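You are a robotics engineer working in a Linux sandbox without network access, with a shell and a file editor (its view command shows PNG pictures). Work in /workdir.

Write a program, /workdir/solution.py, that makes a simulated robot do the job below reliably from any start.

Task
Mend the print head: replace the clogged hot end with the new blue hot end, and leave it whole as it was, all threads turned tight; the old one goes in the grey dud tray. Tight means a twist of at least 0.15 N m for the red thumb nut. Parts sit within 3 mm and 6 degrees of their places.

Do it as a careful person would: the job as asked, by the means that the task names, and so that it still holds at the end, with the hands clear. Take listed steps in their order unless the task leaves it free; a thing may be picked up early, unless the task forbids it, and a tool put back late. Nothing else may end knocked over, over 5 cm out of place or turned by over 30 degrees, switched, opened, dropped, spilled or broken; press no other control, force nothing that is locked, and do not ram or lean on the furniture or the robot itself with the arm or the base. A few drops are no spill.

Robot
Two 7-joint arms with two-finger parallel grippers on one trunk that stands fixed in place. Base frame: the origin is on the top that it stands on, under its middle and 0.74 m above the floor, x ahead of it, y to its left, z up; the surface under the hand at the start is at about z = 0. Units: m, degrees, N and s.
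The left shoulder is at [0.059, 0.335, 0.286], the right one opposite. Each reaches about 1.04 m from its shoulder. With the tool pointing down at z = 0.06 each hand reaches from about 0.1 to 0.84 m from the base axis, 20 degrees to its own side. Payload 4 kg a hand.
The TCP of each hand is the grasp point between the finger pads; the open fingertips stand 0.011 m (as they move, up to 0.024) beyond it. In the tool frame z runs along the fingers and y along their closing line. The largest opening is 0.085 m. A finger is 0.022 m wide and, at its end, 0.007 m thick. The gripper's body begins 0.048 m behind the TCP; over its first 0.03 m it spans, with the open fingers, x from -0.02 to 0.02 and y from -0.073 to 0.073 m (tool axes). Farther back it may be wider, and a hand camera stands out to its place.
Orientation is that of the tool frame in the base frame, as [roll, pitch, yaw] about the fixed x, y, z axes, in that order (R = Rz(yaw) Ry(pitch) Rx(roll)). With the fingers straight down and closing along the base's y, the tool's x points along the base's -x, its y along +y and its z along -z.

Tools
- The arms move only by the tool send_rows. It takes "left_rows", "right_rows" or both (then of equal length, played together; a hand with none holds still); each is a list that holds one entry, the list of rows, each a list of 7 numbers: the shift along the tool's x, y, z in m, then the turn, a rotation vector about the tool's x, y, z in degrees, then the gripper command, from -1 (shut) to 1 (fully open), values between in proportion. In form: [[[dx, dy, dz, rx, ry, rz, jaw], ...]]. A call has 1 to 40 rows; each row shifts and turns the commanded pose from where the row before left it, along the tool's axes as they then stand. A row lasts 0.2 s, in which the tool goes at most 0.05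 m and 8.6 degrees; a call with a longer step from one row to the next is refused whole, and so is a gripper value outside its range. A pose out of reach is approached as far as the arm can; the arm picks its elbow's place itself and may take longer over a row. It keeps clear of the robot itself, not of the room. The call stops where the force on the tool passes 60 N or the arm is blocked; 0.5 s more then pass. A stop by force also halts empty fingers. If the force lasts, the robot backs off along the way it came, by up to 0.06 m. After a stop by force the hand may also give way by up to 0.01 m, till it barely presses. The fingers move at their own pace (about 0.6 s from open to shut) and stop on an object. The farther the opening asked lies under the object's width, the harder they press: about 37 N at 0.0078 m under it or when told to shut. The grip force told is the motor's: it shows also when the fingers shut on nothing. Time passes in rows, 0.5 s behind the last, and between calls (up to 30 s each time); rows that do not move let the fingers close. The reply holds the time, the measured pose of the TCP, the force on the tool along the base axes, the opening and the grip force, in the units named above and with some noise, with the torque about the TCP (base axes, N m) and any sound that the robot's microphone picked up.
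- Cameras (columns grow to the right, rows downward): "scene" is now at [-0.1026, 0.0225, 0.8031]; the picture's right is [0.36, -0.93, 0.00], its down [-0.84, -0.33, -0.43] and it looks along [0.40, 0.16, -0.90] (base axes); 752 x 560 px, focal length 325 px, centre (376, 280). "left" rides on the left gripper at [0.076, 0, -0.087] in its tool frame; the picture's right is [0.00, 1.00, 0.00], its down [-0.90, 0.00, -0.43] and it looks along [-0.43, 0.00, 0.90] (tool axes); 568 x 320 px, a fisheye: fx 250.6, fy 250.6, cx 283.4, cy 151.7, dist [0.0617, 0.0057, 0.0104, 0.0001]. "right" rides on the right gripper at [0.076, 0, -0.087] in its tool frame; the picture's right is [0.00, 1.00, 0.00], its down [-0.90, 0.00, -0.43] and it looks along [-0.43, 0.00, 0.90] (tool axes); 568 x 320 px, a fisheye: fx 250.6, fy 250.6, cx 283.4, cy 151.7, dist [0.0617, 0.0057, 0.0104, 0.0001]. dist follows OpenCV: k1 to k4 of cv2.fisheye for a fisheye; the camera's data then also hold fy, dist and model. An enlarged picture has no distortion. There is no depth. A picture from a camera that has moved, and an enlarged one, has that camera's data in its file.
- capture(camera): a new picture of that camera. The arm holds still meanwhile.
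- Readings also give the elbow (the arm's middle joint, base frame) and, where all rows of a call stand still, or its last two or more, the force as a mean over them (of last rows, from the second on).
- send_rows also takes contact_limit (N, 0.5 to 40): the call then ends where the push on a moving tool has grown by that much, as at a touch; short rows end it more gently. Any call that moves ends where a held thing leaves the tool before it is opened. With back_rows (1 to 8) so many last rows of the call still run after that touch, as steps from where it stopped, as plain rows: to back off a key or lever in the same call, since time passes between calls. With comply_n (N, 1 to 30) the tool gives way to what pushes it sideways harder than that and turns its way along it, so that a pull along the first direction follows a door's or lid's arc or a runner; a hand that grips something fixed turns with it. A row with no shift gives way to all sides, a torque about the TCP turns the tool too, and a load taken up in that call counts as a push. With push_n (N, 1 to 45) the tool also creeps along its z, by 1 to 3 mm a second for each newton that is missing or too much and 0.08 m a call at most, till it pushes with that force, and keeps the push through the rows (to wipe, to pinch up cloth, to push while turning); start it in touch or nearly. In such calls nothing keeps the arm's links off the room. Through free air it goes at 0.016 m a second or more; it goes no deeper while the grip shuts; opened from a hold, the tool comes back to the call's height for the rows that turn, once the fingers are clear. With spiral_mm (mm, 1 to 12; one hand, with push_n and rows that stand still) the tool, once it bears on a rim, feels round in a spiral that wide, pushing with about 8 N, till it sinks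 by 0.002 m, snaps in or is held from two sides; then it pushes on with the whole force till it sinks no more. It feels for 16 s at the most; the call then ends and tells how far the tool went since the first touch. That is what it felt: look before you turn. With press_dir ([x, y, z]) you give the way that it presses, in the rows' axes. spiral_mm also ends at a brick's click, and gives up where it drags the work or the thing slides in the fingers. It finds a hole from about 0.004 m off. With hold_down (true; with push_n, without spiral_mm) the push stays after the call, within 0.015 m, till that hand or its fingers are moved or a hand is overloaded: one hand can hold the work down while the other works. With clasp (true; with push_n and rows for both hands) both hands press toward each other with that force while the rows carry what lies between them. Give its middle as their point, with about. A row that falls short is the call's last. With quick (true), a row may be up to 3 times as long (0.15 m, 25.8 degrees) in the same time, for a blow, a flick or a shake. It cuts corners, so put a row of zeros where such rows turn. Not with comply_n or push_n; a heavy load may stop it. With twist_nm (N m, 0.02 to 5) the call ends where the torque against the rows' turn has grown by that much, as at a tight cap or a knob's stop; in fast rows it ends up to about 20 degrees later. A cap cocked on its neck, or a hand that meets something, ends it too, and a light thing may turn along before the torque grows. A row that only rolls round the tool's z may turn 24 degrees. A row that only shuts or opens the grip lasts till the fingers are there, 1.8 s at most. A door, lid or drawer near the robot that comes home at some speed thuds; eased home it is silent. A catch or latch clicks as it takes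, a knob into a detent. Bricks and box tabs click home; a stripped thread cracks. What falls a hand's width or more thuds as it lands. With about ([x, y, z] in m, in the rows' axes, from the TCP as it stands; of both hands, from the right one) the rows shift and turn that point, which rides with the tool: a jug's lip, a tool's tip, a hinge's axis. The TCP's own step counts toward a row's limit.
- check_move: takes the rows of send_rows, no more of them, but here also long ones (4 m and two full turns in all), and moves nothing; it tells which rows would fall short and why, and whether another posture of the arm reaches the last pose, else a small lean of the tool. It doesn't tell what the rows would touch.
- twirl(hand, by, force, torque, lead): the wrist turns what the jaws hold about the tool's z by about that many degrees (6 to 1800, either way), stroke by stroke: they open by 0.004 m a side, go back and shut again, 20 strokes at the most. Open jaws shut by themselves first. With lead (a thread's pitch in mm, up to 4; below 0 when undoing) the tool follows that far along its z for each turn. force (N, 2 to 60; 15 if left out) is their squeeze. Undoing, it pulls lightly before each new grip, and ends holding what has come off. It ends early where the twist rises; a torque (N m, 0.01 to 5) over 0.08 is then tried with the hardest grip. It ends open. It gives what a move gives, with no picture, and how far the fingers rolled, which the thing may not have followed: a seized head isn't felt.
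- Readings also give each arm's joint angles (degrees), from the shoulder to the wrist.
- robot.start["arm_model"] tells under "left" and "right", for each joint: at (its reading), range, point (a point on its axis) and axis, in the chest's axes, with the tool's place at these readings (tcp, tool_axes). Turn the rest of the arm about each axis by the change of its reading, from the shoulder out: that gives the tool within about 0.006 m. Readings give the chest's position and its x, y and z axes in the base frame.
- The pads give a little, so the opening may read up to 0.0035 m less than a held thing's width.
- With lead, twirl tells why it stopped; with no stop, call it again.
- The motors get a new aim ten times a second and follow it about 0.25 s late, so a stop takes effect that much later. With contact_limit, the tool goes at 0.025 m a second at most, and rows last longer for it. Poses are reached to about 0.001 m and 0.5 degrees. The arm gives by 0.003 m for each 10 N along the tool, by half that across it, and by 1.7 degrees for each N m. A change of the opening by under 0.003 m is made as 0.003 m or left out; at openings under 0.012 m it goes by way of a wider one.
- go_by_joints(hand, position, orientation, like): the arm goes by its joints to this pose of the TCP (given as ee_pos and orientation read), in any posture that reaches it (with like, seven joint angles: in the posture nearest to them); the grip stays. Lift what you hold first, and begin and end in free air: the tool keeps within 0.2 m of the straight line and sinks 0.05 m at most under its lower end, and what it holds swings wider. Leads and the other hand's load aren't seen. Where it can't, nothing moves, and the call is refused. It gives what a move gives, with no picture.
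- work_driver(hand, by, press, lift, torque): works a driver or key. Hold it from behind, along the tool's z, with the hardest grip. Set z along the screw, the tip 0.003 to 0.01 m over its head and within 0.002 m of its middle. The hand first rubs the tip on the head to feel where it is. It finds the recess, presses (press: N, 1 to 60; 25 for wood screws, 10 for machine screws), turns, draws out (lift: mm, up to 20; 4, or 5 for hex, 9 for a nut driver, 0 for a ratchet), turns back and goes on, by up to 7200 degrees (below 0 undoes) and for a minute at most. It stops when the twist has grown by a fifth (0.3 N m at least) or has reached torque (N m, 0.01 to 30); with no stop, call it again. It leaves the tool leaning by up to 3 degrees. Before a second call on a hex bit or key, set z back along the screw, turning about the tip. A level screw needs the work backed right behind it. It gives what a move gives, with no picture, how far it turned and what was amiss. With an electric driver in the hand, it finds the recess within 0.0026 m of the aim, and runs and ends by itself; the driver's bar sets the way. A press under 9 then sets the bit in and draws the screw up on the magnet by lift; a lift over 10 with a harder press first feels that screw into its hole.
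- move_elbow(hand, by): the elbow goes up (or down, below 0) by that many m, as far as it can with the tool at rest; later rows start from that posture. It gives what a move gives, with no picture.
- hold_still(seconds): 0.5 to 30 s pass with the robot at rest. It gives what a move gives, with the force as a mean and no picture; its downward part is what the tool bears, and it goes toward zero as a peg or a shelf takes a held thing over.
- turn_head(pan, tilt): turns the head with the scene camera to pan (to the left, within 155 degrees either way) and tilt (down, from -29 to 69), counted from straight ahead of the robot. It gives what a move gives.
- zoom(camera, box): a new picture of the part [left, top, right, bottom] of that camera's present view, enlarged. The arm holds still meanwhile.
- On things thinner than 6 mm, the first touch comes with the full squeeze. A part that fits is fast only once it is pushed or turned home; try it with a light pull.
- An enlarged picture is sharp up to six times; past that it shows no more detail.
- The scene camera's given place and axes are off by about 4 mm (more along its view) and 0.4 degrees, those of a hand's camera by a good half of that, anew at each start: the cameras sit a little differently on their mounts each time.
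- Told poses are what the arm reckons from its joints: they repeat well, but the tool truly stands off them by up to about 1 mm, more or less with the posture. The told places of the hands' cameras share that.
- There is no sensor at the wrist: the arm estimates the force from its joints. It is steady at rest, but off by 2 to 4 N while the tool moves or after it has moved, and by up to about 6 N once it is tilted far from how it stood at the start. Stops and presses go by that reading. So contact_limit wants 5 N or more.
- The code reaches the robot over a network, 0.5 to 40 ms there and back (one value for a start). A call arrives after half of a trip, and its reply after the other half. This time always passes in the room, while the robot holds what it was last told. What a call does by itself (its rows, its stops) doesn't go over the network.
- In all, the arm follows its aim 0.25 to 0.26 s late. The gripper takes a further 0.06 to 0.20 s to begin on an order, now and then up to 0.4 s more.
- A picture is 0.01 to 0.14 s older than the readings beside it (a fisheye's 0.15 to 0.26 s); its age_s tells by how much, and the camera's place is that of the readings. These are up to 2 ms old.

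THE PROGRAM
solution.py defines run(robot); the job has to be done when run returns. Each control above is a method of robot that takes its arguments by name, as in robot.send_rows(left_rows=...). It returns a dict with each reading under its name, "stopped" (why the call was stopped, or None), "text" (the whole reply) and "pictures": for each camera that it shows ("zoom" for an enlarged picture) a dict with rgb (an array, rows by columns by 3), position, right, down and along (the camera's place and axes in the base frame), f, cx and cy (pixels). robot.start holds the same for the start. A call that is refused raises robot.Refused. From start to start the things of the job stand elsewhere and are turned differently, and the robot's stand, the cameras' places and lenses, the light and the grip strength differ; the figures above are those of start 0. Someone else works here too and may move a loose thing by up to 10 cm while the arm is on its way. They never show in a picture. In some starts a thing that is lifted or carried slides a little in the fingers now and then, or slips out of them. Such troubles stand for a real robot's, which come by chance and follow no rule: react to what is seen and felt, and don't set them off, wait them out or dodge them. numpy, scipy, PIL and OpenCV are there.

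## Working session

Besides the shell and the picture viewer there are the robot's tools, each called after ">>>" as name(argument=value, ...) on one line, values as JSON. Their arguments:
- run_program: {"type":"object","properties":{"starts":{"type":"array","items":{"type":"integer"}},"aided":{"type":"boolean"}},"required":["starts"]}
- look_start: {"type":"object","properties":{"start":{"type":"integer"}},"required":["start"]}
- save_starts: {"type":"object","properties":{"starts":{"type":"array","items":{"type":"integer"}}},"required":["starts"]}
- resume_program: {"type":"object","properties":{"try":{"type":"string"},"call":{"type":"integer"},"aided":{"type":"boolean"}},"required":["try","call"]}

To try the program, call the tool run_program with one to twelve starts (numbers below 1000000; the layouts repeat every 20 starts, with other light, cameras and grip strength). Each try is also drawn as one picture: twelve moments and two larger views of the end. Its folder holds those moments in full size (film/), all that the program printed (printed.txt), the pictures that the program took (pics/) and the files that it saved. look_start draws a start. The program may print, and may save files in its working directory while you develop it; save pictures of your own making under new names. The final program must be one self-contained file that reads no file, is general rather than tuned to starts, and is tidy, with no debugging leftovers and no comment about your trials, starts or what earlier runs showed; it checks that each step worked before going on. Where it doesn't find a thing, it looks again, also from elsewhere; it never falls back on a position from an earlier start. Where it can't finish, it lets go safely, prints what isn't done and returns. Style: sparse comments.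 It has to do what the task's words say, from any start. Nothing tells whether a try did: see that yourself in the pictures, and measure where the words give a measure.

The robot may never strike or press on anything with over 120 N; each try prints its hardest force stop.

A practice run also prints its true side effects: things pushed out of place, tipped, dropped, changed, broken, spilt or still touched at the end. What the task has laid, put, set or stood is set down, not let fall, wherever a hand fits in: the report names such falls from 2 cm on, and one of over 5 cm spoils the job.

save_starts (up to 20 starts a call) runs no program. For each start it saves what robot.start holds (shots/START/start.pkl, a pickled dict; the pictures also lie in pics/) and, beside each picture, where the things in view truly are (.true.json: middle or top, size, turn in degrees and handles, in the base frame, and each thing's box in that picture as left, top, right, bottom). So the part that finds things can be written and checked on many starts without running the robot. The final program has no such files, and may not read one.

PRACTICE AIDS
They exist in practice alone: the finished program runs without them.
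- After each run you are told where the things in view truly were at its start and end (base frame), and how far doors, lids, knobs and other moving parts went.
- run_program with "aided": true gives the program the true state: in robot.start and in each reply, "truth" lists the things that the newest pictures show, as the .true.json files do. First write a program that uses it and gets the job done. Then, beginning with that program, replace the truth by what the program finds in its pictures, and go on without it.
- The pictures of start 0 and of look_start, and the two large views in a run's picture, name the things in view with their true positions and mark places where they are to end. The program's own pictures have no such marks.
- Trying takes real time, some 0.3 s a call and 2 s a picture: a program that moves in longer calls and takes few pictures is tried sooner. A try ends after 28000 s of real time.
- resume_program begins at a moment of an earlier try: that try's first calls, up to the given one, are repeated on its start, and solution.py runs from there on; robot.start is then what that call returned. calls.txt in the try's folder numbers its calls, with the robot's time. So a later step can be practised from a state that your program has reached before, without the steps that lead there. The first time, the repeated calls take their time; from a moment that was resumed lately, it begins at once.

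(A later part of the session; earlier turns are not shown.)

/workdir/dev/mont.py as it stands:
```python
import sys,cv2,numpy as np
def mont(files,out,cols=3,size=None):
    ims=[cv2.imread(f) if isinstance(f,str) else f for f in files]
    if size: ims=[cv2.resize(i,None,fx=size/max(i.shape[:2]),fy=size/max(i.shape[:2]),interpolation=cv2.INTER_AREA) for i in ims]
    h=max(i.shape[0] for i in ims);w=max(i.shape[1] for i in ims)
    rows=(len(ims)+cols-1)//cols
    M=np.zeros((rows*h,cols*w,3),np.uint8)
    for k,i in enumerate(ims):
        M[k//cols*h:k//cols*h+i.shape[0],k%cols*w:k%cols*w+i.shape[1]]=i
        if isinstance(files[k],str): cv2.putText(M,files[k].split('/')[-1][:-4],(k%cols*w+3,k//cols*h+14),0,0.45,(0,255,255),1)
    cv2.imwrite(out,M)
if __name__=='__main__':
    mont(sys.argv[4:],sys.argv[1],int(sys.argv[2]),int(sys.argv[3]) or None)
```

```bash
cd /workdir; ls; ls src dev runs; wc -l src/*.py
```

```text
dev
dump.py
pics
runs
shots
solution.py
src
start0
v
dev:
base.py
e1.py
e10.py
e11.py
e12.py
e13.py
e2.py
e3.py
e4.py
e5.py
e6.py
e7.py
e8.py
e9.py
mont.py
tri.py
vis.py

runs:
002_start0
003_start0
004_start0
005_start0
006_start0
007_start0
008_start0
009_start0
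010_start0
011_start11
011_start16
011_start3
011_start5
011_start7
011_start8
012_start11
012_start16
012_start3
012_start5
012_start7
012_start8
013_start1
013_start10
013_start11
013_start12
013_start14
013_start18
013_start31
013_start4
014_start1
014_start10
014_start11
014_start4
015_start5

src:
a_model.py
b_vision.py
c_hand.py
  187 src/a_model.py
  228 src/b_vision.py
  187 src/c_hand.py
  602 total
```

```bash
cd /workdir; cat src/a_model.py src/b_vision.py
```

```text
"""Replace the clogged hot end of a print head. Lengths are in mm, angles in degrees."""
import functools
import itertools
from collections import namedtuple

import cv2
import numpy as np
from scipy.ndimage import maximum_filter1d
from scipy.optimize import least_squares
from scipy.spatial import ConvexHull
from scipy.spatial.transform import Rotation

X, Y, Z = np.eye(3)
inv = np.linalg.inv


class Trouble(Exception):
    """A step went wrong and can be tried again."""


class Unfinished(Exception):
    """A step could not be done."""


def frame(p=(0, 0, 0), yaw=0.0, pitch=0.0, roll=0.0):
    pose = np.eye(4)
    pose[:3, :3] = Rotation.from_euler('ZYX', [yaw, pitch, roll], degrees=True).as_matrix()
    pose[:len(p), 3] = p
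    return pose


def apply(pose, points):
    return np.asarray(points, float) @ pose[:3, :3].T + pose[:3, 3]


def heading(v):
    return np.degrees(np.arctan2(v[1], v[0]))


def wrap(angle):
    return (angle + 180) % 360 - 180


def between(a, b):
    return np.degrees(np.arccos(np.clip(a @ b, -1, 1)))


def turn_of(pose):
    return Rotation.from_matrix(pose[:3, :3]).as_rotvec(degrees=True)


def norm(v):
    return np.linalg.norm(v, axis=-1)


# A shape is a list of convex solids; a solid's tone is the look by which it shows in a picture.
Solid = namedtuple('Solid', 'points tone')


def box(x, y, z, tone=None):
    return Solid(np.array(list(itertools.product(x, y, z)), float), tone)


def drum(radius, span, tone=None, at=(0, 0), axis='z', sides=24):
    a = np.linspace(0, 2 * np.pi, sides, endpoint=False)
    ring = np.column_stack([radius * np.cos(a), radius * np.sin(a)]) + at
    points = np.vstack([np.column_stack([ring, np.full(sides, h)]) for h in span])
    return Solid(points if axis == 'z' else points[:, [2, 0, 1]], tone)


def rounded(solid, radius):
    ball = np.array([d / norm(d) for d in itertools.product(np.arange(-1, 2), repeat=3) if any(d)])
    points = (solid.points[:, None] + radius * ball).reshape(-1, 3)
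    return Solid(points[ConvexHull(points).vertices], solid.tone)


def join(*solids):
    return Solid(np.vstack([s.points for s in solids]), solids[0].tone)


def placed(pose, shape):
    return [Solid(apply(pose, s.points), s.tone) for s in shape]


def skin(shape, step):
    """Points all over the surface of a shape."""
    found = []
    for solid in shape:
        if np.ptp(solid.points, axis=0).min() > 0:
            for corners in solid.points[ConvexHull(solid.points).simplices]:
                n = int(norm(corners - corners[[1, 2, 0]]).max() / step) + 1
                i, j = np.triu_indices(n + 1)
                found.append(np.column_stack([i, j - i, n - j]) / n @ corners)
    points = np.vstack(found)
    return points[np.unique(np.round(points * 3 / step), axis=0, return_index=True)[1]]


# The head's frame lies on the table between the studs, with x toward the motor.
MAT_TOP, MAT_FAR, STUD_Y, NUT_TOP, THREAD_PITCH, THREAD_LENGTH = 10, 160, 40, 74, 0.8, 5
SIDES = (1, -1)
MAT = box((-120, MAT_FAR), (-290, 290), (0, MAT_TOP))
CARRIAGE = [box((-42, 74), (-52, 52), (10, 26)), box((-52, -43), (-35, 35), (10, 31)),
            box((75, 84), (-35, 35), (10, 31)), box((-31, 32), (-15, 15), (26, 30)),
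            box((-17, 12), (-15, 15), (26, 38)), box((31, 75), (-22, 22), (26, 66))]
for side in SIDES:
    CARRIAGE += [box((-24, 56), (53 * side, 62 * side), (10, 31)), drum(11, (26, 39), at=(60, 38 * side)),
                 drum(6, (26, 54), at=(0, STUD_Y * side)), drum(2.5, (54, 66), at=(0, STUD_Y * side))]
STANDOFFS = [drum(5.77, (54,), 'bright', at=(0, STUD_Y * side), sides=6) for side in SIDES]
STUD = [join(drum(2.5, (60, 65), 'plain'), drum(1.5, (66,)))]
TRAY = [rounded(box((-40, 40), (-50, 50), (15, 31), 'grey'), 5)]
TRAY_WALLS = [box((-45, 45), (-55, 55), (10, 14))]
for side in SIDES:
    TRAY_WALLS += [box((41 * side, 46 * side), (-56, 56), (10, 36)), box((-46, 46), (51 * side, 56 * side), (10, 36))]
NUT_HOLE = [drum(2.8, (5,), 'hole')]

# A grip site: where the pads meet the part, their closing line (None: any across its axis) and its width there.
Site = namedtuple('Site', 'point across width')
# mark: middle of the main tone; area: that tone's area from above; room: free radius wanted on the mat;
# entry: how far above its seat the part first meets its guides; attitudes: guesses at how it may lie.
Kind = namedtuple('Kind', 'shape axis mark area room entry sites attitudes')


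def attitudes(step, *leans):
    return [frame(yaw=yaw, pitch=pitch, roll=roll) for pitch, roll in leans for yaw in range(0, 360, step)]


def hot_end(block, nozzle, mark, area):
    shape = [drum(11, (-13, 13), 'fins', axis='x'), rounded(box((-28, -20), (-9, 9), (-9, 9), block), 2),
             nozzle, drum(8, (13, 28), axis='x', sides=12)]
    sites = [Site(x * X, None, 22) for x in (-20, -26, -8, 4)] + [Site(-4 * X, X, 66)]
    return Kind(shape if block is None else [shape[1], shape[0]] + shape[2:], X, mark, area, 52, 8, sites,
                attitudes(30, (0, 0), (35, 0), (-35, 0)) + attitudes(45, (0, 45), (80, 0), (-80, 0)))


NUT = Kind([drum(12, (-5, 5), 'red', sides=32), drum(6, (-12, -5), 'red'), drum(2.8, (-12,), 'hole')] + NUT_HOLE,
           Z, -1 * Z, 520, 38, 4, [Site(0 * Z, None, 23), Site(-3 * Z, None, 23), Site(-3.5 * Z, Z, 17)],
           attitudes(360, (0, 0), (180, 0)) + attitudes(45, (90, 0)) + attitudes(60, (40, 0), (135, 0)))
SHROUD = Kind([box((-16, 16), (-50, 50), (-3, 0), 'orange'), box((-15, 15), (-15, 15), (0, 10))]
              + [join(box((-16,), (17 * side, 25 * side), (-16, 0), 'orange'),
                      box((-38,), (14 * side, 19 * side), (-16, -9))) for side in SIDES],
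              Z, np.array([-4, 0, -3]), 2700, 68, 12,
              [Site(5 * Z, X, 30), Site(5 * Z, Y, 30)] + [Site(34 * side * Y - Z, X, 32) for side in SIDES]
              + [Site(np.array([-18, 0, -8]), Y, 49)] + [Site(34 * side * Y - 1.5 * Z, Z, 3) for side in SIDES],
              attitudes(30, (0, 0), (0, 25), (0, -25), (35, 0), (-35, 0), (90, 0), (-90, 0), (180, 0)))
NEW_END = hot_end('blue', drum(4, (-37, -30), axis='x', sides=8), -24 * X, 380)
OLD_END = hot_end(None, drum(6.5, (-38, -31), 'orange', axis='x', sides=8), 0 * X, 600)


class Part:
    def __init__(self, name, kind, seat):
        self.name, self.kind, self.seat = name, kind, frame(seat)
        self.skin = skin(kind.shape, 4)
        self.pose = None
        self.last_seen = None
        self.bad_grips = []

    def solids(self):
        return [] if self.pose is None else placed(self.pose, self.kind.shape)

    def tilt(self, pose):
        return abs(between(pose[:3, :3] @ self.kind.axis, Z) - between(self.kind.axis, Z))


def fingertip(width):
    """How far the fingertips stand beyond the TCP."""
    return np.sqrt(57 ** 2 - (width / 2 - 7) ** 2) - 33.6


def fingers(width):
    tip, half = fingertip(width), width / 2
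    shape = []
    for side in SIDES:
        shape += [box((-11, 11), (side * half, side * (half + 7)), (tip - 37, tip)),
                  join(box((-8, 8), (side * (half + 5), side * (half + 13)), (tip - 6, tip - 30)),
                       box((-8, 8), (side * (half + 5), side * (half + 19)), (tip - 42,))),
                  box((-19, 19), (side * half, side * (half + 35)), (tip - 70, tip - 42))]
    return shape


PALM = [box((-20, 20), (-73, 73), (-105, -48)), box((-56, 99), (-18, 18), (-123, -85)),
        box((35, 82), (-54, 54), (-180, -135)), drum(48, (-340, -100), sides=8)]


@functools.lru_cache(None)
def gripper(width):
    shape = fingers(width)
    return np.vstack([skin(shape[::3], 4), skin(shape[1::3], 6), skin(shape[2::3], 10), skin(PALM, 20)])


def ramp(value, middle, width):
    return np.clip((value - middle) / width + 0.5, 0, 1)


def camera_pose(picture):
    pose = np.eye(4)
    pose[:3] = np.column_stack([picture['right'], picture['down'], picture['along'],
                                np.asarray(picture['position']) * 1000])
    return pose


def colour_gains(rgb):
    """Gains that bring the green mat to a standard colour."""
    pixels = rgb.reshape(-1, 3).astype(float)
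    r, g, b = pixels.T
    mat = pixels[(g > 1.1 * r) & (g > 1.05 * b) & (g > 40)]
    return np.array([86, 120, 97]) / np.median(mat, axis=0) if len(mat) > 3000 else np.ones(3)


class View:
    """An undistorted picture with its camera's pose in the base frame."""

    def __init__(self, picture, correction, gains, target):
        self.told = camera_pose(picture)
        self.pose = self.told @ correction
        self.f = picture['f']
        self.centre = np.array([picture['cx'], picture['cy']])
        self.raw = picture['rgb']
        self.size = self.raw.shape[:2]
        self.rgb = cv2.GaussianBlur((self.raw * gains).astype(np.float32), (0, 0), 0.8)
        self.mm = float(self.f / self.local(target)[2])
        self.hidden = self.mask([])
        self.tone = functools.lru_cache(None)(lambda name: self.classify(name).astype(np.float32))
        self.patches = functools.lru_cache(None)(self.label)

    def local(self, points):
        return (points - self.pose[:3, 3]) @ self.pose[:3, :3]

    def project(self, points):
        q = self.local(points)
        return self.centre + self.f * q[..., :2] / np.maximum(q[..., 2:], 5)

    def ray(self, pixels):
        flat = (pixels - self.centre) / self.f
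        return np.concatenate([flat, np.ones_like(flat[..., :1])], axis=-1) @ self.pose[:3, :3].T

    def on_plane(self, pixels, z):
        ray = self.ray(pixels)
        return self.pose[:3, 3] + ray * (z - self.pose[2, 3]) / ray[..., 2:]

    def paint(self, mask, solid, value=1):
        hull = cv2.convexHull(np.clip(self.project(solid.points), -4e3, 4e3).astype(np.float32))
        cv2.fillConvexPoly(mask, np.round(hull * 16).astype(np.int32), value, shift=4)

    def mask(self, solids, margin=0):
        mask = np.zeros(self.size, np.uint8)
        for solid in solids:
            self.paint(mask, solid)
        return cv2.dilate(mask, self.disc(margin)) if margin else mask

    def disc(self, radius):
        return cv2.getStructuringElement(cv2.MORPH_ELLIPSE, (2 * max(round(radius * self.mm), 1) + 1,) * 2)

    def classify(self, name):
        r, g, b = cv2.split(self.rgb)
        if name in ('red', 'orange'):
            hue = (g - b) / np.maximum(r - b, 1)
            warm = ramp((r - np.minimum(g, b)) / (r + 12), 0.36, 0.14) * (1 - ramp(hue, 0.46, 0.08))
            orange = ramp(hue, 0.125, 0.06)
            # A nut's glossy flank mirrors the mat and looks dark orange.
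            return warm * (orange if name == 'orange' else 1 - orange * ramp(g, 34, 8))
        if name == 'hole':
            depth = np.maximum(r - g, 0)
            around = cv2.morphologyEx(depth, cv2.MORPH_CLOSE, np.ones(self.disc(4).shape))
            return 1 - ramp(depth / (around + 1), 0.65, 0.2)
        if name == 'plain':
            return 1 - ramp((r - b) / (r + 12), 0.36, 0.14)
        if name == 'blue':
            return ramp((b - g) / (b + 12), 0.22, 0.12) * (b > r)
        if name == 'green':
            return ramp((g - r) / (g + 6), 0.16, 0.08) * ramp((g - b) / (g + 6), 0.09, 0.06)
        if name == 'grey':
            top = self.rgb.max(axis=2)
            return 1 - ramp((top - self.rgb.min(axis=2)) / (top + 6), 0.15, 0.08)
        if name == 'bright':
            return ramp(self.rgb.min(axis=2), 115, 40)
        return self.stripes(np.log(r + g + b + 30))

    def stripes(self, shade):
        """Marks the close parallel lines of cooling fins."""
        shade = cv2.GaussianBlur(shade, (0, 0), 0.25 * self.mm) - cv2.GaussianBlur(shade, (0, 0), 0.7 * self.mm)
        du, dv = (cv2.Sobel(shade, cv2.CV_32F, d, 1 - d) * self.mm / 8 for d in (1, 0))
        doubled = np.dstack([du ** 2 - dv ** 2, 2 * du * dv]) / (du ** 2 + dv ** 2 + 0.08 ** 2)[..., None]
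        doubled = cv2.resize(doubled, None, fx=1 / self.mm, fy=1 / self.mm, interpolation=cv2.INTER_AREA)
        aligned = cv2.medianBlur(norm(cv2.GaussianBlur(doubled, (0, 0), 1.5)), 5)
        aligned = cv2.morphologyEx(aligned, cv2.MORPH_OPEN, cv2.getStructuringElement(cv2.MORPH_ELLIPSE, (13, 13)))
        return ramp(cv2.resize(aligned, self.size[::-1]), 0.27, 0.1)

    def label(self, name):
        mask = cv2.morphologyEx((self.tone(name) > 0.5).astype(np.uint8), cv2.MORPH_OPEN, self.disc(0.6))
        return cv2.connectedComponents(mask)[1]

    def blobs(self, mask, z, bridge=0):
        """Middle pixel, area and outline on the plane z of each patch; gaps up to twice bridge are closed."""
        mask = cv2.morphologyEx(mask.astype(np.uint8), cv2.MORPH_OPEN, self.disc(1))
        joined = cv2.dilate(mask, np.ones(self.disc(bridge).shape)) if bridge else mask
        count, labels = cv2.connectedComponents(joined)
        found = []
        for k in range(1, count):
            pixels = cv2.findNonZero((labels == k).astype(np.uint8) & mask)
            middle = pixels[:, 0].mean(axis=0)
            if self.ray(middle)[2] < -0.3:
                cell = self.on_plane(middle + [[0, 0], [1, 0], [0, 1]], z)
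                area = len(pixels) * norm(np.cross(cell[1] - cell[0], cell[2] - cell[0]))
                found.append((middle, area, self.on_plane(cv2.convexHull(pixels)[:, 0], z)))
        return found

    def share(self, tone, solids):
        """The share of the solids' visible area that has this tone."""
        area = self.mask(solids) > self.hidden
        return self.tone(tone)[area].sum() / max(area.sum(), 1)

    def outline(self, solids):
        """Points on the visible silhouette, with their outward normals in the picture, tone and spacing."""
        found = []
        body = self.mask(solids) | self.hidden
        for solid in solids:
            if not solid.tone:
                continue
            uv = self.project(solid.points)
            ring = cv2.convexHull(uv.astype(np.float32), returnPoints=False)[:, 0]
            ring = np.append(ring, ring[0])
            sides = np.diff(uv[ring], axis=0)
            lengths = norm(sides) + 1e-6
            run = np.append(0, np.cumsum(lengths))
            at = (np.arange(90) + 0.5) * run[-1] / 90
            k = np.searchsorted(run, at) - 1
            along = ((at - run[k]) / lengths[k])[:, None]
            points = solid.points[ring[k]] * (1 - along) + solid.points[ring[k + 1]] * along
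            normals = sides[k][:, ::-1] * [1, -1] / lengths[k, None]
            u, v = np.round(self.project(points) + 2 * normals).astype(int).T
            keep = (u > 3) & (v > 3) & (u < self.size[1] - 4) & (v < self.size[0] - 4)
            keep[keep] = body[v[keep], u[keep]] == 0
            if keep.any():
                found.append((points[keep], normals[keep], solid.tone, run[-1] / 90))
        return found

    def edges(self, points, normals, tone, reach):
        """How far outward the seen edge lies from each outline point, and how much that counts."""
        steps = np.linspace(-reach, reach, 17)[None, :, None] * self.mm * normals[:, None]
        spots = (self.project(points)[:, None] + steps).astype(np.float32)
        inside = cv2.remap(self.tone(tone), spots, None, cv2.INTER_LINEAR, borderMode=cv2.BORDER_REPLICATE)
        weight = np.ones(len(points))
        if reach < 1:
            weight = np.clip(inside[:, :3].mean(axis=1) - inside[:, -3:].mean(axis=1), 0, 1) ** 2
            colour = cv2.remap(self.rgb, spots, None, cv2.INTER_LINEAR, borderMode=cv2.BORDER_REPLICATE)
            colour = colour - colour[:, -3:].mean(axis=1, keepdims=True)
            step = colour[:, :3].mean(axis=1, keepdims=True)
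            inside = np.clip((colour * step).sum(axis=2) / ((step ** 2).sum(axis=2) + 1), 0, 1)
        miss = (inside.mean(axis=1) - 0.5) * 2 * reach
        if reach < 1:
            weight = weight / (1 + (miss / 0.25) ** 2)
        return miss, weight * (0.2 if tone == 'fins' else 1)

    def overlap(self, solids):
        """Agreement, from 0 to 1, between the solids and the patches of their tones that they touch."""
        names = sorted({s.tone for s in solids if s.tone})
        labels = self.mask([])
        for solid in sorted(solids, key=lambda s: -norm(self.local(s.points.mean(axis=0)))):
            self.paint(labels, solid, names.index(solid.tone) + 1 if solid.tone else 255)
        shares, weights = [], []
        for k, name in enumerate(names, 1):
            drawn, patches = labels == k, self.patches(name)
            touched = np.bincount(patches[drawn], minlength=patches.max() + 1) > 2 * self.mm ** 2
            touched[0] = False
            seen = touched[patches]
            both = np.count_nonzero(seen & drawn)
            wrong = np.count_nonzero((seen ^ drawn) > self.hidden)
            shares.append(both / max(both + wrong, 0.5 * np.count_nonzero(drawn), 1))
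            weights.append(np.count_nonzero(drawn) ** 0.4)
        return np.dot(shares, weights) / max(sum(weights), 1)


FREE, LEVEL, FLAT = (1, 1, 1, 1, 1, 1), (1, 1, 1, 0, 0, 1), (1, 1, 0, 0, 0, 1)
SHIFT, BETWEEN_PADS = (1, 1, 0, 0, 0, 0), (1, 1, 1, 0, 1, 0)
COARSE, FINE = (6, 3, 1.5), (1.2, 0.8, 0.8)


def fit(views, shape, pose, free, reaches=(4, 2) + FINE, axes=np.eye(3)):
    """Moves a shape, along and about the free axes, until its outline lies on the seen edges."""
    basis = np.kron(np.diag([1, 1 / 20]), axes) * free
    pose = pose.copy()
    for reach in np.repeat(reaches, 3):
        normal, pull = 0.02 * np.eye(6), np.zeros(6)
        for view in views:
            for points, normals, tone, spacing in view.outline(placed(pose, shape)):
                miss, weight = view.edges(points, normals, tone, reach)
                weight = weight * spacing / view.mm
                q = view.local(points)
                push = np.column_stack([normals, -(normals * q[:, :2]).sum(axis=1) / q[:, 2]]) @ view.pose[:3, :3].T
                rows = np.hstack([push, np.cross(points - pose[:3, 3], push)]) @ basis
                normal += rows.T @ (rows * weight[:, None]) + np.eye(6) * weight.sum() * 0.001 * reach
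                pull += rows.T @ (miss * weight)
        step = basis @ np.linalg.solve(normal, pull)
        pose[:3, 3] += step[:3]
        pose[:3, :3] = Rotation.from_rotvec(step[3:]).as_matrix() @ pose[:3, :3]
    return pose


def agreement(views, shape, pose):
    return np.mean([view.overlap(placed(pose, shape)) for view in views])


def crossings(views, kind):
    """Points where blobs of a part's main tone in two views meet."""
    tone, bridge = kind.shape[0].tone, 18 if kind is SHROUD else 0
    rays = [[view.ray(middle) for middle, area, _ in view.blobs((view.tone(tone) > 0.5) > view.hidden, 30, bridge)
             if 0.15 < area / kind.area < 3] for view in views]
    origins = [view.pose[:3, 3] for view in views]
    found = []
    for a, b in itertools.product(*rays):
        s, t = np.linalg.lstsq(np.column_stack([a, -b]), origins[1] - origins[0], rcond=None)[0]
        p, q = origins[0] + s * a, origins[1] + t * b
        if norm(p - q) < 12 and -15 < p[2] < 110:
            found.append((p + q) / 2)
    return found
```

```bash
cd /workdir; cat src/c_hand.py; cat dev/base.py; cat dev/vis.py
```

```text
# An aim is a pose of the hand: x, y, z, yaw, pitch. At yaw 0 its camera is on the side toward the robot.
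DOWN = np.diag([-1.0, 1, -1, 1])
SHOULDER, WRIST, NEAREST = np.array([59.0, -335, 286]), -310, 252


def tool(aim):
    return frame(aim[:3], aim[3], aim[4]) @ DOWN


def aim_at(point, yaw, pitch=0.0):
    """The aim with its yaw taken within the range of the wrist."""
    middle = heading(point[:2] - SHOULDER[:2]) - 170
    return np.array([*point, middle + wrap(yaw - middle), pitch])


def shifted(aim, x=0.0, y=0.0, z=0.0):
    return aim + [x, y, z, 0, 0]


class Hand:
    def __init__(self, robot, side):
        self.robot, self.side, self.reply = robot, side, robot.start
        self.opening = 85
        self.loaded = False
        self.lens = robot.start['pictures'][side]
        self.mount = inv(self.pose) @ camera_pose(self.lens)

    def read(self, name):
        return np.array(self.reply[f'{self.side}_{name}'], float)

    @property
    def width(self):
        return float(self.read('gripper_width')) * 1000

    @property
    def pose(self):
        return frame(self.read('ee_pos') * 1000, *self.read('orientation')[::-1])

    @property
    def aim(self):
        pose = self.pose @ DOWN
        yaw, pitch, _ = Rotation.from_matrix(pose[:3, :3]).as_euler('ZYX', degrees=True)
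        about = self.read('joint angles')[6] - 190 + heading(pose[:3, 3] - SHOULDER)
        return np.array([*pose[:3, 3], about + wrap(yaw - about), pitch])

    @property
    def jaw(self):
        return float(np.clip(self.opening / 42.5 - 1, -1, 1))

    def call(self, control, **arguments):
        self.reply = getattr(self.robot, control)(**arguments)
        if self.loaded and self.width < 1.5:
            self.loaded = False
            raise Trouble('it slipped out of the fingers')
        return self.reply['stopped']

    def rows(self, aims, step, turn=8):
        rows, aim, pose = [], self.aim, self.pose
        for goal in aims:
            count = int(max(norm(goal[:3] - aim[:3]) / step, norm(goal[3:] - aim[3:]) / turn) - 0.03) + 1
            for between_aim in np.linspace(aim, goal, count + 1)[1:]:
                change = inv(pose) @ tool(between_aim)
                rows.append([*(change[:3, 3] / 1000).tolist(), *turn_of(change).tolist(), self.jaw])
                pose = tool(between_aim)
            aim = goal
        return rows

    def send(self, rows, **options):
        for k in range(0, len(rows), 40):
            if self.call('send_rows', **{f'{self.side}_rows': [rows[k:k + 40]]}, **options):
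                return True
        return False

    def miss(self, aim):
        error = inv(self.pose) @ tool(aim)
        return max(norm(error[:3, 3]), norm(turn_of(error)))

    def move(self, aims, step=40, within=2.0):
        self.send(self.rows(aims, step, 7.5))
        self.settle(aims[-1], within)

    def settle(self, aim, within=0.3):
        for _ in range(3):
            if self.miss(aim) > 8:
                raise Trouble('the arm did not get where it was sent')
            if self.miss(aim) <= within:
                return
            self.send(self.rows([aim], 10))

    def touch(self, aim, step):
        """Goes gently toward the aim; tells whether something stopped it."""
        for _ in range(3):
            before = self.aim[2]
            if not self.send(self.rows([aim], step, 2), contact_limit=6):
                return False
            if abs(self.aim[2] - before) < 0.7:
                break
            if self.read('wrist_force')[2] > 50:
                break
        return True

    def grip(self, opening):
        self.opening = opening
        self.send([[0, 0, 0, 0, 0, 0, self.jaw]])

    def roll(self, angle, lead=0.0):
        count = int(abs(angle) / 13) + 1
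        return [[0, 0, lead / 1000 / count, 0, 0, float(angle / count), self.jaw]] * count

    def raise_elbow(self):
        if abs(self.read('joint angles')[2]) > 25:
            self.call('move_elbow', hand=self.side, by=0.3)

    def can_reach(self, aims):
        try:
            reply = self.robot.check_move(**{f'{self.side}_rows': [self.rows(aims, 200, 60)]})
        except self.robot.Refused:
            return False
        return 'fall short' not in reply['text']

    def zoom(self, point, radius):
        """An enlarged picture of the ball of this radius round the point."""
        self.call('hold_still', seconds=0.5)
        q = apply(inv(self.pose @ self.mount), point)
        angle = between(q / norm(q), Z) * np.pi / 180
        angle *= 1 + self.lens['dist'][0] * angle ** 2
        middle = [self.lens['cx'], self.lens['cy']] + self.lens['f'] * angle * q[:2] / (norm(q[:2]) + 1e-9)
        half = np.clip(self.lens['f'] * np.arctan(radius / norm(q)), 48, 230)
        size = np.array(self.lens['rgb'].shape[1::-1])
        span = np.minimum([2 * half, 2 * half], size)
        corner = np.clip(middle - span / 2, 0, size - span)
        reply = self.robot.zoom(camera=self.side, box=[int(v) for v in (*corner, *(corner + span))])
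        return reply['pictures']['zoom']


class Terrain:
    """The height of the highest thing over each millimetre of the table."""
    CORNER = np.array([-100, -800])

    def __init__(self, solids, table):
        self.heights = np.full((1600, 1100), table, np.float32)
        for solid in sorted(solids, key=lambda s: s.points[:, 2].max()):
            hull = cv2.convexHull(np.round((solid.points[:, :2] - self.CORNER) * 16).astype(np.int32))
            cv2.fillConvexPoly(self.heights, hull, float(solid.points[:, 2].max()), shift=4)
        self.grown = functools.lru_cache(None)(lambda margin: cv2.dilate(self.heights, np.ones((2 * margin + 1,) * 2)))

    def clearance(self, points, margin):
        """The least height of the points above everything within the margin round them."""
        u, v = np.clip(np.round(points[:, :2] - self.CORNER).astype(int), 0, np.array(self.heights.shape[::-1]) - 1).T
        return (points[:, 2] - self.grown(margin)[v, u]).min()

    def free_spots(self, level, room, near):
        """Spots on the surface at this level with that much room, in easy reach, nearest first."""
        space = cv2.distanceTransform((abs(self.heights - level) < 0.5).astype(np.uint8), cv2.DIST_L2, 5)
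        v, u = np.nonzero(space[::5, ::5] > 0.6 * room)
        spots = 5 * np.column_stack([u, v]) + self.CORNER
        cost = norm(spots - near[:2]) + 30 * np.maximum(room - space[5 * v, 5 * u], 0)
        cost += 30 * np.maximum(NEAREST + 10 - norm(spots - SHOULDER[:2]), 0) + 3 * np.maximum(230 - spots[:, 0], 0)
        chosen = []
        while len(chosen) < 5 and len(spots):
            chosen.append(spots[cost.argmin()])
            keep = norm(spots - chosen[-1]) > 50
            spots, cost = spots[keep], cost[keep]
        return chosen


Grip = namedtuple('Grip', 'aim width opening cost exact')


def possible_grips(part, pitches):
    """Ways to take a part where it lies; exact ones put it back in its seat as it is held."""
    axis = part.pose[:3, :3] @ part.kind.axis
    for rank, site in enumerate(part.kind.sites):
        if site.across is not None:
            across = part.pose[:3, :3] @ site.across
            yaws = [] if abs(across[2]) > 0.6 else [heading(across) - 90, heading(across) + 90]
        else:
            yaws = range(0, 360, 15) if abs(axis[2]) > 0.95 else [heading(axis), heading(axis) + 180]
        point = apply(part.pose, site.point)
        for yaw, pitch, aside, bite, gap in itertools.product(yaws, pitches, (0, 3, -3, 7, -7), (2.5, 1.5), (8, 4.5)):
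            offset = frame(yaw=yaw, pitch=pitch)[:3, :3] @ [aside, 0, fingertip(site.width) - bite]
            cost = 4 * rank + 0.15 * abs(pitch) + abs(aside) + 2.5 - bite + 8 - gap
            aim = aim_at(point + offset, yaw, pitch)
            cost += sum(25 for bad in part.bad_grips if norm(bad[:3] - aim[:3]) < 8 and norm(bad[3:] - aim[3:]) < 20)
            yield Grip(aim, site.width, min(site.width + 2 * gap, 85), cost, rank == pitch == aside == 0)
import numpy as np, cv2, pickle
from scipy.spatial.transform import Rotation as Rot
np.set_printoptions(precision=4,suppress=True,linewidth=200)

def down(yaw=0.0, pitch=0.0, roll=0.0):
    return (Rot.from_euler('z',yaw,degrees=True)*Rot.from_euler('y',pitch,degrees=True)*Rot.from_euler('x',roll,degrees=True)).as_matrix()@np.diag([-1.,1,-1])

class Arm:
    def __init__(s, robot, side):
        s.r=robot; s.side=side; s.last=robot.start; s.jaw=1.0
        s.sync()
    def sync(s):
        s.p=np.array(s.last[s.side+'_ee_pos']); s.R=Rot.from_euler('xyz',s.last[s.side+'_orientation'],degrees=True).as_matrix()
    def rows(s,p,R,step,turn,jaw):
        p=np.array(p,float)
        rv=Rot.from_matrix(s.R.T@R).as_rotvec(degrees=True)
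        n=int(max(1,np.ceil(np.linalg.norm(p-s.p)/step),np.ceil(np.linalg.norm(rv)/turn)))
        out=[];Rc=s.R.copy();dR=Rot.from_rotvec(rv/n,degrees=True).as_matrix()
        for i in range(n):
            out.append([*(Rc.T@(p-s.p)/n),*(rv/n),jaw]); Rc=Rc@dR
        return [[float(v) for v in r] for r in out]
    def send(s,rows,**kw):
        for i in range(0,len(rows),40):
            s.last=s.r.send_rows(**{s.side+'_rows':[rows[i:i+40]]},**kw)
            if s.last['stopped']: print('stopped',s.last['stopped'][11:70]); break
        return s.last
    def go(s,p,R=None,step=0.04,turn=8,jaw=None,**kw):
        if R is None:R=s.R
        if jaw is not None:s.jaw=jaw
        s.send(s.rows(p,R,step,turn,s.jaw),**kw)
        s.p=np.array(p,float);s.R=R
        if s.last['stopped']: s.sync()
        return s.last
    def fine(s,p,R=None,**kw):
        if R is None:R=s.R
        s.go(p,R,**kw)
        for i in range(2):
            s.sync()
            if np.linalg.norm(s.p-p)<0.0003 and np.linalg.norm(Rot.from_matrix(s.R.T@R).as_rotvec(degrees=True))<0.2: break
            s.go(p,R)
        s.p=np.array(p,float);s.R=R
    def zoom(s,box):
        s.last=s.r.hold_still(seconds=0.5)
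        return s.r.zoom(camera=s.side,box=box)
    def grip(s,w):
        s.jaw=float(np.clip(w/0.085*2-1,-1,1))
        return s.send([[0,0,0,0,0,0,s.jaw]])
    def show(s,tag=''):
        l=s.last;k=s.side
        print(tag,'t',l['clock'],'p',l[k+'_ee_pos'],'o',l[k+'_orientation'],'F',l[k+'_wrist_force'],'T',l[k+'_torque'],'w',l[k+'_gripper_width'],'g',l[k+'_grip_force'],'j',l[k+'_joint angles'])
def truth(rep,name):
    t=rep['truth']
    if isinstance(t,dict): t=t.get('things',t)
    return [x for x in t if x['name']==name]
def extra(rep):
    skip=('clock','left_','right_','chest','head pan')
    return ' | '.join(l for l in rep['text'].split('\n') if not l.startswith(skip))
def tshow(rep,*names):
    for n in names:
        for t in truth(rep,n): print('   T',n,t['centre'],t['yaw'],t['tilt'],t['foot_top_z'])
import sys,json,glob,pickle,time
sys.path.insert(0,'/workdir/dev')
from mont import mont
for f in ('a_model','b_vision'): exec(open(f'/workdir/src/{f}.py').read())
np.set_printoptions(precision=2,suppress=True,linewidth=200)
MATREF=np.array([86,120,97.])
def loadpic(path):
    p=json.load(open(path[:-4]+'.json'))
    p=dict(p);p['rgb']=cv2.imread(path)[...,::-1].copy()
    return p
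def gains_of(p):
    rgb=p['rgb'].reshape(-1,3).astype(float);m=(rgb[:,1]>rgb[:,0]*1.12)&(rgb[:,1]>rgb[:,2]*1.08)&(rgb[:,1]>60)
    g=MATREF/np.median(rgb[m],0);return g
def draw(v,solids,img=None,gain=1.0,col=(0,255,255)):
    if img is None: img=np.clip(v.rgb[...,::-1]*gain,0,255).astype(np.uint8).copy()
    for s in solids:
        h=cv2.convexHull(v.project(s.points).astype(np.float32))
        cv2.polylines(img,[np.round(h*16).astype(np.int32)],True,col,1,cv2.LINE_AA,4)
    return img
def pstr(T):
    e=Rotation.from_matrix(T[:3,:3]).as_euler('ZYX',degrees=True)
    return '%7.2f %7.2f %6.2f ypr %6.1f %5.1f %5.1f'%(*T[:3,3],*e)
```

View /workdir/start0/pics/000_scene.png

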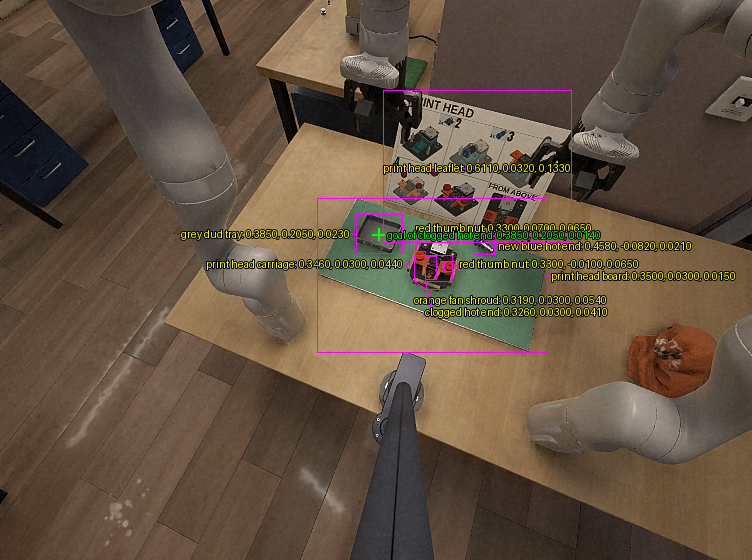

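```bash
cd /workdir; cat dev/mont.py; cat dev/e13.py; ls runs/012_start7 runs/012_start7/pics | head -60; cat dev/e10.py | head -60; ls v | tail -30; nproc; free -g
```

```text
import sys,cv2,numpy as np
def mont(files,out,cols=3,size=None):
    ims=[cv2.imread(f) if isinstance(f,str) else f for f in files]
    if size: ims=[cv2.resize(i,None,fx=size/max(i.shape[:2]),fy=size/max(i.shape[:2]),interpolation=cv2.INTER_AREA) for i in ims]
    h=max(i.shape[0] for i in ims);w=max(i.shape[1] for i in ims)
    rows=(len(ims)+cols-1)//cols
    M=np.zeros((rows*h,cols*w,3),np.uint8)
    for k,i in enumerate(ims):
        M[k//cols*h:k//cols*h+i.shape[0],k%cols*w:k%cols*w+i.shape[1]]=i
        if isinstance(files[k],str): cv2.putText(M,files[k].split('/')[-1][:-4],(k%cols*w+3,k//cols*h+14),0,0.45,(0,255,255),1)
    cv2.imwrite(out,M)
if __name__=='__main__':
    mont(sys.argv[4:],sys.argv[1],int(sys.argv[2]),int(sys.argv[3]) or None)
def run(robot):
    L=Arm(robot,'left');R=Arm(robot,'right')
    L.go([0.34,0.50,0.38],down())
    def chk(tag,poses,full=False):
        rows=[];p,Rm=R.p,R.R
        for q,yaw,pitch in poses:
            Rn=down(yaw,pitch);rows.append([*map(float,Rm.T@(np.array(q)-p)),*map(float,Rot.from_matrix(Rm.T@Rn).as_rotvec(degrees=True)),1.0]);p,Rm=np.array(q),Rn
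        r=robot.check_move(right_rows=[rows])
        if full: print({k:v for k,v in r.items() if k not in('pictures','truth')})
        else: print(tag,r['text'][:330].replace('\n',' | '))
    R.go([0.28,-0.07,0.25],down(-90));R.sync();R.show('a')
    chk('ok',[([0.3,-0.07,0.15],-90,0)],True)
    chk('s5',[([0.235,-0.07,0.145],-180,0)])
    chk('near',[([0.2,-0.25,0.06],-90,0)])
    for y in (0,30,60): chk('yaw%d'%y,[([0.37,-0.33,0.1],-45,0),([0.37,-0.33,0.05],y,0)])
    for y in (0,-45,-90,-135,-180,-225,-270):
        for pt in (55,-30): chk('tilt %d %d'%(y,pt),[([0.33,-0.15,0.1],(y-90)/2,0),([0.33,-0.15,0.1],y,0),([0.33,-0.15,0.04],y,pt)])
    r=R.go([0.235,-0.07,0.145],down(-180));print(extra(r)[:400]);R.show('s5');R.sync()
    for p,y in (([0.3,-0.2,0.12],-180),([0.37,-0.33,0.12],-90),([0.37,-0.33,0.12],0),([0.46,-0.2,0.12],0),([0.22,-0.12,0.12],0),([0.38,0.25,0.12],-90),([0.22,0.0,0.12],-90),([0.3,-0.22,0.07],-90)):
        r=R.go(p,down(y));R.sync();print(p,y,R.p,'j',r['right_joint angles'],'j7-yaw+az',round(r['right_joint angles'][6]-y+np.degrees(np.arctan2(p[1]+.335,p[0]-.059))),'fell' if 'short' in r['text'] else '')
    R.grip(0.030);R.fine(np.array([0.22,-0.12,0.06]))
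    for step in (0.001,0.002,0.005):
        R.go([0.22,-0.15,0.045]);R.sync();r=R.go([0.22,-0.15,0.025],step=step,contact_limit=5);print(step,r['clock'],r['right_ee_pos'],r['right_wrist_force'],r['stopped']);r=robot.hold_still(seconds=0.5);print('  ',r['right_ee_pos'],r['right_wrist_force'])
    R.go([0.3,-0.22,0.2])
runs/012_start7:
calls.txt
data.pkl
film
film.png
pics
printed.txt
solution.py

runs/012_start7/pics:
000_left.json
000_left.png
000_right.json
000_right.png
000_scene.json
000_scene.png
005_zoom.json
005_zoom.png
010_zoom.json
010_zoom.png
013_zoom.json
013_zoom.png
017_zoom.json
017_zoom.png
020_zoom.json
020_zoom.png
025_zoom.json
025_zoom.png
029_zoom.json
029_zoom.png
import time
def run(robot):
    t0=time.time()
    L=Arm(robot,'left');R=Arm(robot,'right')
    pics=[]
    def keep(tag,r):
        p=dict(list(r['pictures'].values())[0]);p.update(tag=tag,truth=r['truth'],ee=R.last['right_ee_pos'],ori=R.last['right_orientation'],w=R.last['right_gripper_width']);pics.append(p);return r
    def he(tag):
        t=truth(R.last,'new blue hot end');l=R.last
        if t:
            t=t[0];print(tag,'t',l['clock'],t['centre'],t['yaw'],t['tilt'],'rel',(np.array(t['centre'])-l['right_ee_pos']).round(4),'w',l['right_gripper_width'],l['right_grip_force'],' '.join(x for x in extra(l).split('|') if 'allow' not in x)[:150])
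            return t
    H=np.mean([t['centre'] for t in truth(robot.start,'red thumb nut')],0)[:2]
    t=he('start')
    L.go([0.36,0.50,0.36],down())
    R.go([H[0]+0.12,H[1]-0.02,0.36],down())
    keep('over',R.zoom([90,0,480,200]));he('over')
    for g in (-180,-90,0):
        d=np.array([np.cos(np.radians(g)),np.sin(np.radians(g))])
        if g==-180:R.go([*H,0.25],down(-90))
        R.go([*(H+0.045*d),0.145],down(g))
        keep('cal',R.zoom([178,0,388,210]))
    t=he('cal')
    if t['centre'][2]>0.015:
      for k in range(3):
        g=(t['yaw']+90+250)%360-250
        if g>70:g-=180
        if t['centre'][0]>H[0]+0.1 and np.cos(np.radians(g))<-0.3: g=g+180 if g<-110 else g-180
        h=np.radians(t['yaw']+90);c=np.array(t['centre'][:2])-0.008*np.array([np.cos(h),np.sin(h)])
        R.go([*c,0.13],down((g+Rot.from_matrix(R.R@down().T).as_rotvec(degrees=True)[2])/2));R.go([*c,0.10],down(g),jaw=0.0)
        keep('hover',R.zoom([190,40,380,230]));t2=he('hover')
        if np.linalg.norm(np.subtract(t2['centre'],t['centre']))>0.002: t=t2;continue
        R.go([*c,0.043],step=0.015);t2=he('down')
        if np.linalg.norm(np.subtract(t2['centre'],t['centre']))>0.002: t=t2;R.go([*c,0.13]);continue
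        R.grip(0);he('grip')
        R.go([*c,0.075],step=0.015);he('lift')
        keep('held',R.zoom([200,100,370,270]))
        for p in ([H[0]-0.05,H[1]-0.2,0.075],[H[0]+0.05,H[1]-0.15,0.075],[H[0]-0.05,H[1]-0.2,0.075]):
            R.go([*c,0.12] if p[0]==-1 else p,step=0.02);he('carry')
        keep('held',R.zoom([200,100,370,270]));he('end')
        break
    else:
        c=np.array(t['centre'][:2]);h=t['yaw']
        R.go([c[0]-0.03,c[1],0.13],down(0))
        keep('hover',R.zoom([190,40,380,230]));t=he('hover')
        R.go([0.35,H[1]-0.1,0.25],down(0),jaw=-0.2)
        L.go([0.35,H[1]+0.2,0.33],down(-90,-60))
        robot.hold_still(seconds=0.5)
        keep('left',robot.zoom(camera='left',box=[150,0,420,270]))
        R.go([0.35,H[1]-0.1,0.25],down(-90))
        robot.hold_still(seconds=0.5)
        keep('left',robot.zoom(camera='left',box=[150,0,420,270]))
    pickle.dump(pics,open('data.pkl','wb'))
    print('real',time.time()-t0,time.strftime('%X'))
a.png
cal.png
held.png
over.png
2
               total        used        free      shared  buff/cache   available
Mem:               3           0           3           0           0           3
Swap:              0           0           0
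```

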